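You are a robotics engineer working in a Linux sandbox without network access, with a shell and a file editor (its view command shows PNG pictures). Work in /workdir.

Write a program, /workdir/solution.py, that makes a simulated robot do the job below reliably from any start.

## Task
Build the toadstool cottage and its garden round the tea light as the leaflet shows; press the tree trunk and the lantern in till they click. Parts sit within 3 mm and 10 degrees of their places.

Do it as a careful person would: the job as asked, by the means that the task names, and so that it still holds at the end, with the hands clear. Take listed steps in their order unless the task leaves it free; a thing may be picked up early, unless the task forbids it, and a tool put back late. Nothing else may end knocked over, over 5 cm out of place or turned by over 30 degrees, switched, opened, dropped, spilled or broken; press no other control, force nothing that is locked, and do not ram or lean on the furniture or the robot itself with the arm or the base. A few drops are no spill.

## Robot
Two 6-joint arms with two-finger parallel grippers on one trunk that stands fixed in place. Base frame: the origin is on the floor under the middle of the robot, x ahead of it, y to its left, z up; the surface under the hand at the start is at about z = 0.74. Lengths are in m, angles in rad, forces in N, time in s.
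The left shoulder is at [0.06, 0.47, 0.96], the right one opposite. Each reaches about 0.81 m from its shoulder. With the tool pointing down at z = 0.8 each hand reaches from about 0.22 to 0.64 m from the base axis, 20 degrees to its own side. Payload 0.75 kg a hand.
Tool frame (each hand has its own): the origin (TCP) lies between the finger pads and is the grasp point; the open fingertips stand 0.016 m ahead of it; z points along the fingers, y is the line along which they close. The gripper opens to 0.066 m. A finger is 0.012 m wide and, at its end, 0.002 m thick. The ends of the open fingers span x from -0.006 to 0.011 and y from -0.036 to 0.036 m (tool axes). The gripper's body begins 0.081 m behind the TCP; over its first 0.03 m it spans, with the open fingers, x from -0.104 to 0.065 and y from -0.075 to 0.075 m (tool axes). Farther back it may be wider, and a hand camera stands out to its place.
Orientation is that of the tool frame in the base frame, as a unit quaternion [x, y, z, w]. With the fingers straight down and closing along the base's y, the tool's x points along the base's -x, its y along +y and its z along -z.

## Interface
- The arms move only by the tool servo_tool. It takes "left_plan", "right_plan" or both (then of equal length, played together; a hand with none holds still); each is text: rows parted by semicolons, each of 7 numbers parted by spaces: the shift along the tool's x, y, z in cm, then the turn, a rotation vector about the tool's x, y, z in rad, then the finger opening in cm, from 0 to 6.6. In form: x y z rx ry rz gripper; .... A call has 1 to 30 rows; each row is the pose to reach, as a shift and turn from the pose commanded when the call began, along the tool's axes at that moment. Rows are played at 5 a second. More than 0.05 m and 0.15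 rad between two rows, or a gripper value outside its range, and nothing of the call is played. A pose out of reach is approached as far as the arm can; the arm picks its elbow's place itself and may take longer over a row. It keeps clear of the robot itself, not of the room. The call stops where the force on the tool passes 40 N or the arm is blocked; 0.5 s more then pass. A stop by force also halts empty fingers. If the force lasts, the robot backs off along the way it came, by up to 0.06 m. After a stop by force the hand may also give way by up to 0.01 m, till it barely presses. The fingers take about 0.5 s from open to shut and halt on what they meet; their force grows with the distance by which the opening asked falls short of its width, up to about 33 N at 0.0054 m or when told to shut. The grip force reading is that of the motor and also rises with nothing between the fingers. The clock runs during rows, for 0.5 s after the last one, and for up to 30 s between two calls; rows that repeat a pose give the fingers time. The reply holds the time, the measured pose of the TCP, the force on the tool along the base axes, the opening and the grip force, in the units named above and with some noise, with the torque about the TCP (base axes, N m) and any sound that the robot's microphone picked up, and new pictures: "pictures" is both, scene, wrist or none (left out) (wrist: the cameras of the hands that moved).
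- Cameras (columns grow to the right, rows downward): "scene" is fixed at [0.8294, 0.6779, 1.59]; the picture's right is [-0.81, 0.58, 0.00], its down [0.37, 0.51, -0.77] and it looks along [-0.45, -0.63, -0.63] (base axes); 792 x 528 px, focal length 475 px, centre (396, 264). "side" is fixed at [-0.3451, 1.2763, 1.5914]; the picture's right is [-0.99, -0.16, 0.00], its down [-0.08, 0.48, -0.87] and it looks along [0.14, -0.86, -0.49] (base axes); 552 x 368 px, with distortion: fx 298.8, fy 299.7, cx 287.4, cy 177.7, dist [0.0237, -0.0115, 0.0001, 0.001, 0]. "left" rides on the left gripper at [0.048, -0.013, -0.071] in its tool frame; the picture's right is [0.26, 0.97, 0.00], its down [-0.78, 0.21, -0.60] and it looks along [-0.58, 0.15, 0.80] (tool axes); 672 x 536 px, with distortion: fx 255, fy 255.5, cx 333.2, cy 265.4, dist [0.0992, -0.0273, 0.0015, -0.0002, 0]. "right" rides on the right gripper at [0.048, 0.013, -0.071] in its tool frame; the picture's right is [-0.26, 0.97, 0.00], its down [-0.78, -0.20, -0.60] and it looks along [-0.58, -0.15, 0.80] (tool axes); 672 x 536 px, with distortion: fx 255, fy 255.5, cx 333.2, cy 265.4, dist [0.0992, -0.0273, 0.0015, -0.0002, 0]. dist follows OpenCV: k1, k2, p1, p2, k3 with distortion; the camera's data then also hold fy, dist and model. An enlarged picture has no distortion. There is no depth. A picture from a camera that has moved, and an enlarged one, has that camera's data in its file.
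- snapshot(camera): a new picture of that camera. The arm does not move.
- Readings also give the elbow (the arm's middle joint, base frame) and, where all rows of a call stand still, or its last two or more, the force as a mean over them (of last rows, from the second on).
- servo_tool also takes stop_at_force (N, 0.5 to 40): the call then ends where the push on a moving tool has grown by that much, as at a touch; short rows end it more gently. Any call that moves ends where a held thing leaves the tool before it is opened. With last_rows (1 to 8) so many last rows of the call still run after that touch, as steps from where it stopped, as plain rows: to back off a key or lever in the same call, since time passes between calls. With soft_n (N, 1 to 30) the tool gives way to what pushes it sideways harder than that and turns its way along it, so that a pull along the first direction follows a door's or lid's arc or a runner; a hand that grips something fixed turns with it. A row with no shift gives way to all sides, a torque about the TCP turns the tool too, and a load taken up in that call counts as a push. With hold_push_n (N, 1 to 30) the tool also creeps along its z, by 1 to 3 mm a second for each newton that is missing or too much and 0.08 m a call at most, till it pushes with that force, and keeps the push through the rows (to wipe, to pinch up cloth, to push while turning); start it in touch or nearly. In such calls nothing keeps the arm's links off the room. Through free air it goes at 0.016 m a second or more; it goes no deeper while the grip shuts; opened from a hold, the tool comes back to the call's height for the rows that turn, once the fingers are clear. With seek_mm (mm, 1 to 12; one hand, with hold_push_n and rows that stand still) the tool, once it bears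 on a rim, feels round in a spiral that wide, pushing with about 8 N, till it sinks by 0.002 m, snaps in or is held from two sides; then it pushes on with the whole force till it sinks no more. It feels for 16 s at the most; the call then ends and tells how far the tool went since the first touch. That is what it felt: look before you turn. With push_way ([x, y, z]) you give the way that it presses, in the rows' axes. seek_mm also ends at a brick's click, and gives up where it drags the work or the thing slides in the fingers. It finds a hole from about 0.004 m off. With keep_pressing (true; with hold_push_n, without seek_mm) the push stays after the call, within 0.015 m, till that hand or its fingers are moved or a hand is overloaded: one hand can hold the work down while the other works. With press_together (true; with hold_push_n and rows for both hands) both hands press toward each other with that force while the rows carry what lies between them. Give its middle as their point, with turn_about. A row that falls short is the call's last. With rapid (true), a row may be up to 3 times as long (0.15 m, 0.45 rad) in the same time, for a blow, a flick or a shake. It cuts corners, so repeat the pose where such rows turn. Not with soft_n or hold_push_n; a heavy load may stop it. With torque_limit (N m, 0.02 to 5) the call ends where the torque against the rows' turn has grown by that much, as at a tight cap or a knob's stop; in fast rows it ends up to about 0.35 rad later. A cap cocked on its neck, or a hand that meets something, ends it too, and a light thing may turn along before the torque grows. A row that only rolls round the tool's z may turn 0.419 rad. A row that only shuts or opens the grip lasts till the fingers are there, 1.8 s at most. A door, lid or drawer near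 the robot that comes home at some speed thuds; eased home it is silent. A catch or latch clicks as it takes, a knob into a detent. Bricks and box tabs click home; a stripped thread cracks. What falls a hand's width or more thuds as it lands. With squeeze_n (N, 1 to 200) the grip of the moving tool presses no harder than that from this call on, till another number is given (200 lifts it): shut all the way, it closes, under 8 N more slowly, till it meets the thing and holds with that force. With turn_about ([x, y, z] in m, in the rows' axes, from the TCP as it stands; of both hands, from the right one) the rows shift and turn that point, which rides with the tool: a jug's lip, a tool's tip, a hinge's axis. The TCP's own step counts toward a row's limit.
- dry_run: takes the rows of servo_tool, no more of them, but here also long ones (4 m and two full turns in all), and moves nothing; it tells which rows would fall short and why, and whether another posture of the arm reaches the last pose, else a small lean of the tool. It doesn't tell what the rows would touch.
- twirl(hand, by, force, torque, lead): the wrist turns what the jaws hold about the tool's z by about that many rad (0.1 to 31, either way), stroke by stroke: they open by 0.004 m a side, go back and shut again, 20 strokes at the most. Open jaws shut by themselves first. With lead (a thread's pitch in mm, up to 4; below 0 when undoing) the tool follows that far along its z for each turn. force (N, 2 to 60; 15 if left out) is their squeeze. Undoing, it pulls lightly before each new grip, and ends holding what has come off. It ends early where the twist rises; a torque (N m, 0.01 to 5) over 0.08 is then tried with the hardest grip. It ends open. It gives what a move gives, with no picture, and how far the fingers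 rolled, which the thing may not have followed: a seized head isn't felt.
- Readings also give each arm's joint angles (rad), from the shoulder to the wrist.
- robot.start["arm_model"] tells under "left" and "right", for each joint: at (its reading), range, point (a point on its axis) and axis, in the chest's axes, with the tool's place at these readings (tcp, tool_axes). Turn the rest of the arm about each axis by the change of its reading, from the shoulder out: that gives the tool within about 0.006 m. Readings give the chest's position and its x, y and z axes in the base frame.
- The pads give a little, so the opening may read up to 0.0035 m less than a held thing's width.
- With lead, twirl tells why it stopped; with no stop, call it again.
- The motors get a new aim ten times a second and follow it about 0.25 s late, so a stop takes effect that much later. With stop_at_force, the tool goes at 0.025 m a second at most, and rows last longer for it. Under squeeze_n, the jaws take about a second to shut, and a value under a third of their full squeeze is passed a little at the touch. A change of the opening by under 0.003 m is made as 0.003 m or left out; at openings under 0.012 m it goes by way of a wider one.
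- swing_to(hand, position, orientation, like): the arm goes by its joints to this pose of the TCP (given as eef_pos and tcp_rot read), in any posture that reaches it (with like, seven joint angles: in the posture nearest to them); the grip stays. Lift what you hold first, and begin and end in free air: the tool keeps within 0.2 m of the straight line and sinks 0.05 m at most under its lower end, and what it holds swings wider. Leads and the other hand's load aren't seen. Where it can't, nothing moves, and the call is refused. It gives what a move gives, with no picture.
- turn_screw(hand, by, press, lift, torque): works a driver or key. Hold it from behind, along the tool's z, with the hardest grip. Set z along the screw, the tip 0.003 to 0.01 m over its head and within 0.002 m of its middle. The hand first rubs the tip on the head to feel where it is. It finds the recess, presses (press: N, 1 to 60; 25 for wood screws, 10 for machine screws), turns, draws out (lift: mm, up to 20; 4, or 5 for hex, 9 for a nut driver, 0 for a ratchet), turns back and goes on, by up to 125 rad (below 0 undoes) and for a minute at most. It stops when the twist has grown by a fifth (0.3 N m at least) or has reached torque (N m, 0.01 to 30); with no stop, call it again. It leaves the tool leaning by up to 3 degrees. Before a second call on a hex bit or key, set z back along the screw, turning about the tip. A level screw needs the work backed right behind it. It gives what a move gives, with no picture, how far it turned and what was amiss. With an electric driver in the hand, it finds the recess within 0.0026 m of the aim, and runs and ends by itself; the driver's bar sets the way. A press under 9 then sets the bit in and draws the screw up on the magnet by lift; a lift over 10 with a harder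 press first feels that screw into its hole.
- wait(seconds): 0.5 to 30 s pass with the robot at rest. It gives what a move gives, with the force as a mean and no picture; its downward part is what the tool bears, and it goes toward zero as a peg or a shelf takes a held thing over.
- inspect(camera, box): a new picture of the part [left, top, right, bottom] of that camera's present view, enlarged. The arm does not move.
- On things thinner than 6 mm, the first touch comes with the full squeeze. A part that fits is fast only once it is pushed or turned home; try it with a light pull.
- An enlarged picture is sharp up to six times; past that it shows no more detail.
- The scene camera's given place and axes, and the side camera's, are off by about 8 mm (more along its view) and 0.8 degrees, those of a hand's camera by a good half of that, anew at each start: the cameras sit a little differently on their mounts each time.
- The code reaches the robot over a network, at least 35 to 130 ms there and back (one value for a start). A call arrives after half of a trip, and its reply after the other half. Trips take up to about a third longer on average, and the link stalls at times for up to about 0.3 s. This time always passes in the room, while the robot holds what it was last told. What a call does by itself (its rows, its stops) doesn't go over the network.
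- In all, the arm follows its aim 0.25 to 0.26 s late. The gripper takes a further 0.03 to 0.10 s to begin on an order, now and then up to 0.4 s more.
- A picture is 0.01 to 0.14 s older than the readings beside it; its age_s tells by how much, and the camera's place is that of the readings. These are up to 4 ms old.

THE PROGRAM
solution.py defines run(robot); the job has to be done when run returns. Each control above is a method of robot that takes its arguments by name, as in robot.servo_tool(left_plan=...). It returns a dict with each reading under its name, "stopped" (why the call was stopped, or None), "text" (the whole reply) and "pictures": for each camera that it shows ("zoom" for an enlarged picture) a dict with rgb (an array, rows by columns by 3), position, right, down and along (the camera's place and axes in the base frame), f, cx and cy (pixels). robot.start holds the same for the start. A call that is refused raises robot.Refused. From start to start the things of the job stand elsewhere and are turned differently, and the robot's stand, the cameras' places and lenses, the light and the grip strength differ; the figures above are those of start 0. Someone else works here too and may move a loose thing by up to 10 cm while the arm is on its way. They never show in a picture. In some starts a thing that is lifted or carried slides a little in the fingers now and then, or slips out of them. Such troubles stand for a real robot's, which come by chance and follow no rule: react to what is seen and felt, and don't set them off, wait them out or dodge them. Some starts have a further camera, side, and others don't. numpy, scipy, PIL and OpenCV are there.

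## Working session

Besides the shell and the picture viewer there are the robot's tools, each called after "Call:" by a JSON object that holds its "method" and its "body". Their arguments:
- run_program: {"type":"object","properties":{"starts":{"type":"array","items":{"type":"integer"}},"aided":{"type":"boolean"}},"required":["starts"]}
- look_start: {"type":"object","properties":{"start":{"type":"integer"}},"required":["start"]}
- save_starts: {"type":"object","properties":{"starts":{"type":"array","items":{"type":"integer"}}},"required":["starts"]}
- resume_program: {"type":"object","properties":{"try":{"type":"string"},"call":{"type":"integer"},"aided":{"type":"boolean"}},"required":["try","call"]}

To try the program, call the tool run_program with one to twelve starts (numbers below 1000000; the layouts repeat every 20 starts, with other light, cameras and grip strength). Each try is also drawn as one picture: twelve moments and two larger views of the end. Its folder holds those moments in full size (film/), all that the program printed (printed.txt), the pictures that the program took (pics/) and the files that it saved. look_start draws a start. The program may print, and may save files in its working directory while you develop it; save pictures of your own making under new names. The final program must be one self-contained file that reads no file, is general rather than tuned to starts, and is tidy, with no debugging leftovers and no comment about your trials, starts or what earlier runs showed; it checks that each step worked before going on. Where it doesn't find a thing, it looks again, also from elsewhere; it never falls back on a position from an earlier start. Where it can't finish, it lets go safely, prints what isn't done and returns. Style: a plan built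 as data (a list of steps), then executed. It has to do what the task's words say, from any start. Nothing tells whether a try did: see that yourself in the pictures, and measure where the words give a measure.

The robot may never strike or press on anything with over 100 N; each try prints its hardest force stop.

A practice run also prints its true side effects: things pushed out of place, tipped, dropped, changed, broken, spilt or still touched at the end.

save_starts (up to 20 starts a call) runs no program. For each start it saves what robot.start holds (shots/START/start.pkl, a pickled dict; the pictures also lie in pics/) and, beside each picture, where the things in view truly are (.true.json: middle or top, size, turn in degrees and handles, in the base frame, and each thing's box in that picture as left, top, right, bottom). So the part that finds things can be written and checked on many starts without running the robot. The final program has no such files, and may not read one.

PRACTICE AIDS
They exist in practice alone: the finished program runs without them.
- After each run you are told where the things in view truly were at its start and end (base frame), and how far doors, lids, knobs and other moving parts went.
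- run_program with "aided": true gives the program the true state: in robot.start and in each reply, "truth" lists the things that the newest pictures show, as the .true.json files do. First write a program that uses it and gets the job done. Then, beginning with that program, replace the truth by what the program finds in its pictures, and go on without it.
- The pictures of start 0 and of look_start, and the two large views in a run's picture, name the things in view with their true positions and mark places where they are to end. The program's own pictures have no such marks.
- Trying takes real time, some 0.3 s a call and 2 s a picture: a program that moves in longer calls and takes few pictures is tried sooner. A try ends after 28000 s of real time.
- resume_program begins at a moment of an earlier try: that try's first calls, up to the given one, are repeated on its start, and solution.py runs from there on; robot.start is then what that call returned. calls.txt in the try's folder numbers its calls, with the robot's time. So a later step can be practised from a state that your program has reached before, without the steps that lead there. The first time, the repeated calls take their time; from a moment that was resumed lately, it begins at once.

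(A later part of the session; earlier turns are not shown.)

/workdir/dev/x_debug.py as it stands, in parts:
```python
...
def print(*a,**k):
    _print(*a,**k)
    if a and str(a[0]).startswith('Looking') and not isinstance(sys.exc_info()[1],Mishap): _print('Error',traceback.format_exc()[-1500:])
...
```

Call:
{"method": "resume_program", "body": {"try": "030_start125", "call": 794, "aided": true}}

```text
start 125: the program ran to its end; ended at 1678 s after 15 calls; force stops 0; side effects: none; picture: runs/040_start125/film.png
truly, at the start (base frame, m): electric tea light middle [0.627, -0.114, 0.764], turned -10.0 degrees; cottage wall middle [0.356, 0.03, 0.774], turned 25.0 degrees; brown door panel middle [0.335, 0.158, 0.767], turned 88.0 degrees; blue window panel middle [0.563, 0.33, 0.759], turned -171.0 degrees; blue window panel middle [0.303, -0.123, 0.755], turned -3.0 degrees; red toadstool roof middle [0.481, -0.188, 0.774], turned -3.0 degrees; white roof spot middle [0.633, 0.091, 0.759], turned 129.0 degrees; white roof spot middle [0.32, 0.303, 0.759], turned -170.0 degrees; white roof spot middle [0.629, 0.136, 0.759], turned 82.0 degrees; white roof spot middle [0.424, 0.015, 0.759], turned 111.0 degrees; large tree tier middle [0.472, 0.313, 0.757], turned 40.0 degrees; medium tree tier middle [0.358, -0.166, 0.756], turned -15.0 degrees; small tree tier middle [0.5, 0.255, 0.761], turned -90.0 degrees; white fence middle [0.595, -0.165, 0.771], turned -90.0 degrees; white fence middle [0.595, -0.24, 0.771], turned -90.0 degrees; tree trunk middle [0.595, -0.3, 0.788], turned -90.0 degrees
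truly, at the end (base frame, m): electric tea light middle [0.537, 0.024, 0.785], turned 2.0 degrees; cottage wall middle [0.538, 0.023, 0.794], turned -90.0 degrees; brown door panel middle [0.514, 0.023, 0.794], turned -90.0 degrees; blue window panel middle [0.537, 0.047, 0.801], turned -180.0 degrees; blue window panel middle [0.538, -0.001, 0.801], turned -179.0 degrees; red toadstool roof middle [0.538, 0.024, 0.837], turned -90.0 degrees; white roof spot middle [0.538, -0.003, 0.837], turned 140.0 degrees; white roof spot middle [0.511, 0.023, 0.837], turned -130.0 degrees; white roof spot middle [0.538, 0.05, 0.837], turned 154.0 degrees; white roof spot middle [0.565, 0.024, 0.837], turned 78.0 degrees; large tree tier middle [0.546, -0.054, 0.797], turned -10.0 degrees; medium tree tier middle [0.546, -0.054, 0.813], turned -90.0 degrees; small tree tier middle [0.546, -0.055, 0.833], turned 150.0 degrees; white fence middle [0.492, 0.061, 0.777], turned -118.0 degrees; white fence middle [0.484, -0.018, 0.777], turned -90.0 degrees; tree trunk middle [0.546, -0.054, 0.795], turned -80.0 degrees
```

```bash
cd /workdir && cp dev/final_clean.py solution.py && cmp solution.py runs/030_start125/solution.py && echo restored && wc -l solution.py && tail -6 solution.py; cat runs/030_start*/printed.txt | sort | uniq -c | cut -c1-150
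```

```text
restored
2543 solution.py

def run(robot):
    builder = Builder(robot)
    builder.work(PLAN)
    undone = [step.part for step in PLAN if builder.lacking(step)]
    print(f"Not done: {', '.join(undone)}." if undone else "The cottage and its garden are built.")
      1 Looking anew, as the lantern has not clicked.
      1 Looking anew, as the medium tier is not where it was expected.
      1 Looking anew, as the right arm was stopped: stopped in row 5 (right hand): the held thing left the tool; the commanded pose is now the measure
      1 Looking anew, as the right arm was stopped: stopped in row 8 (right hand): the held thing left the tool; the commanded pose is now the measure
      1 Looking anew, as the roof is not where it was expected.
      1 Looking anew, as the small tier can't be put there as it is held.
      2 Looking anew, as the small tier is not where it was expected.
      1 Looking anew, as the spot is not where it was expected.
      1 Looking anew, as the tea light is not where it was expected.
      3 Once more, as the fence has shifted in the fingers.
      1 Once more, as the small tier has shifted in the fingers.
      4 Once more, as the spot has shifted in the fingers.
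      2 Once more, as the trunk has shifted in the fingers.
     12 The cottage and its garden are built.
```

```bash
cd /workdir && ls runs/040_start125/pics | head -30; dev/py - <<'E' 2>/dev/null || true
E
cat > /tmp/m.py <<'E'
import glob,cv2,numpy as np
fs=sorted(glob.glob('/workdir/runs/040_start125/pics/*right.png'))[-4:]
ims=[cv2.resize(cv2.imread(f),(504,402)) for f in fs]
cv2.imwrite('/tmp/a.png',np.vstack([np.hstack(ims[:2]),np.hstack(ims[2:])]))
E
dev/py /tmp/m.py
```

```text
858_right.json
858_right.png
859_zoom.json
859_zoom.png
861_right.json
861_right.png
862_zoom.json
862_zoom.png
864_right.json
864_right.png
865_zoom.json
865_zoom.png
867_right.json
867_right.png
868_zoom.json
868_zoom.png
870_right.json
870_right.png
871_zoom.json
871_zoom.png
```

View /tmp/a.png

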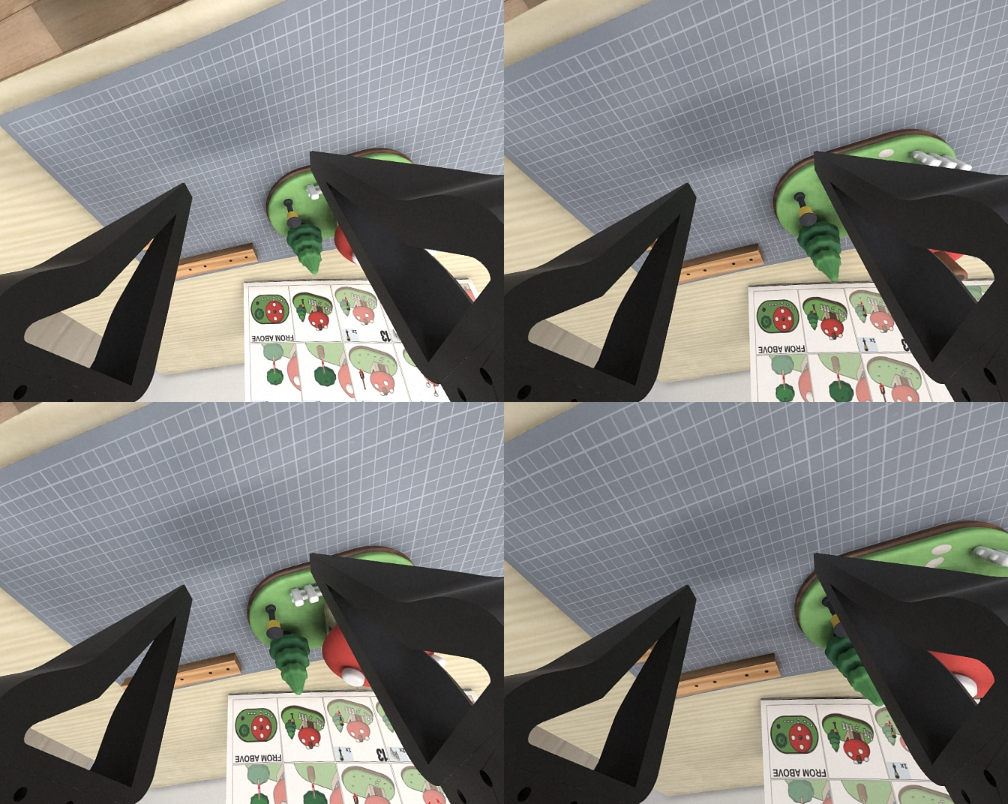

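```bash
cd /workdir && cat > solution.py <<'E'
def run(robot):
    def note(label, reply):
        truth = reply.get("truth") or []
        things = truth.get("things", []) if isinstance(truth, dict) else truth
        print(label, len(things), [(t["centre"], t["tilt"], t["foot_top_z"]) for t in things if "lantern" in t["name"]])
    note("swing", robot.swing_to(hand="right", position=[0.42, -0.06, 0.88], orientation=[0, 1, 0, 0]))
    note("zoom", robot.inspect(camera="right", box=[343, 262, 385, 304]))
    robot.swing_to(hand="left", position=[0.56, 0.14, 0.95], orientation=[0, 1, 0, 0])
    note("scene", robot.snapshot(camera="scene"))
    note("zoom", robot.inspect(camera="right", box=[343, 262, 385, 304]))
    for x, y in [(0.42, -0.18), (0.46, -0.24), (0.46, -0.29)]:
        robot.swing_to(hand="right", position=[x, y, 0.9], orientation=[0, 1, 0, 0])
        note("wide", robot.snapshot(camera="right"))
E
```

```text
(no output)
```

Call:
{"method": "resume_program", "body": {"try": "030_start125", "call": 794, "aided": true}}

```text
start 125: the program crashed; ended at 1674 s after 3 calls; force stops 0; side effects: none; picture: runs/041_start125/film.png
truly, at the start (base frame, m): electric tea light middle [0.627, -0.114, 0.764], turned -10.0 degrees; cottage wall middle [0.356, 0.03, 0.774], turned 25.0 degrees; brown door panel middle [0.335, 0.158, 0.767], turned 88.0 degrees; blue window panel middle [0.563, 0.33, 0.759], turned -171.0 degrees; blue window panel middle [0.303, -0.123, 0.755], turned -3.0 degrees; red toadstool roof middle [0.481, -0.188, 0.774], turned -3.0 degrees; white roof spot middle [0.633, 0.091, 0.759], turned 129.0 degrees; white roof spot middle [0.32, 0.303, 0.759], turned -170.0 degrees; white roof spot middle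 [0.629, 0.136, 0.759], turned 82.0 degrees; white roof spot middle [0.424, 0.015, 0.759], turned 111.0 degrees; large tree tier middle [0.472, 0.313, 0.757], turned 40.0 degrees; medium tree tier middle [0.358, -0.166, 0.756], turned -15.0 degrees; small tree tier middle [0.5, 0.255, 0.761], turned -90.0 degrees; white fence middle [0.595, -0.165, 0.771], turned -90.0 degrees; white fence middle [0.595, -0.24, 0.771], turned -90.0 degrees; tree trunk middle [0.595, -0.3, 0.788], turned -90.0 degrees
truly, at the end (base frame, m): cottage wall middle [0.538, 0.023, 0.794], turned -90.0 degrees; blue window panel middle [0.537, 0.047, 0.801], turned -180.0 degrees; blue window panel middle [0.538, -0.001, 0.801], turned -179.0 degrees; red toadstool roof middle [0.538, 0.024, 0.837], turned -90.0 degrees; white roof spot middle [0.538, -0.003, 0.837], turned 140.0 degrees; white roof spot middle [0.511, 0.023, 0.837], turned -130.0 degrees; white roof spot middle [0.538, 0.05, 0.837], turned 154.0 degrees; white roof spot middle [0.565, 0.024, 0.837], turned 78.0 degrees; large tree tier middle [0.546, -0.054, 0.797], turned -10.0 degrees; medium tree tier middle [0.546, -0.054, 0.813], turned -90.0 degrees; small tree tier middle [0.546, -0.055, 0.833], turned 150.0 degrees; white fence middle [0.492, 0.061, 0.777], turned -118.0 degrees; white fence middle [0.484, -0.018, 0.777], turned -90.0 degrees; tree trunk middle [0.546, -0.054, 0.795], turned -80.0 degrees; garden lantern middle [0.5, -0.062, 0.787], turned 152.0 degrees; grey work board middle [0.475, 0.0, 0.751], turned -90.0 degrees
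truly, parts that move: pink mailer right inner wall turns from 90 (shut) to 0 (open) degrees: 0 at the start, 0 to 0 on the way, 0 at the end; pink mailer right wall top turns from 90 (shut) to 0 (open) degrees: 0 at the start, 0 to 0 on the way, 0 at the end
swing 16 [([0.5, -0.062, 0.787], 0, [0.758, 0.815])]
zoom 16 [([0.5, -0.062, 0.787], 0, [0.758, 0.815])]
Traceback (most recent call last):
  File "solution.py", line 8, in run
    robot.swing_to(hand="left", position=[0.56, 0.14, 0.95], orientation=[0, 1, 0, 0])
    ~~~~~~~~~~~~~~^^^^^^^^^^^^^^^^^^^^^^^^^^^^^^^^^^^^^^^^^^^^^^^^^^^^^^^^^^^^^^^^^^^^
Refused: it found no way there; nothing moved
```

```bash
cd /workdir && cp dev/final_clean.py solution.py && cmp solution.py runs/030_start125/solution.py && echo restored && wc -l solution.py
```

```text
restored
2543 solution.py
```

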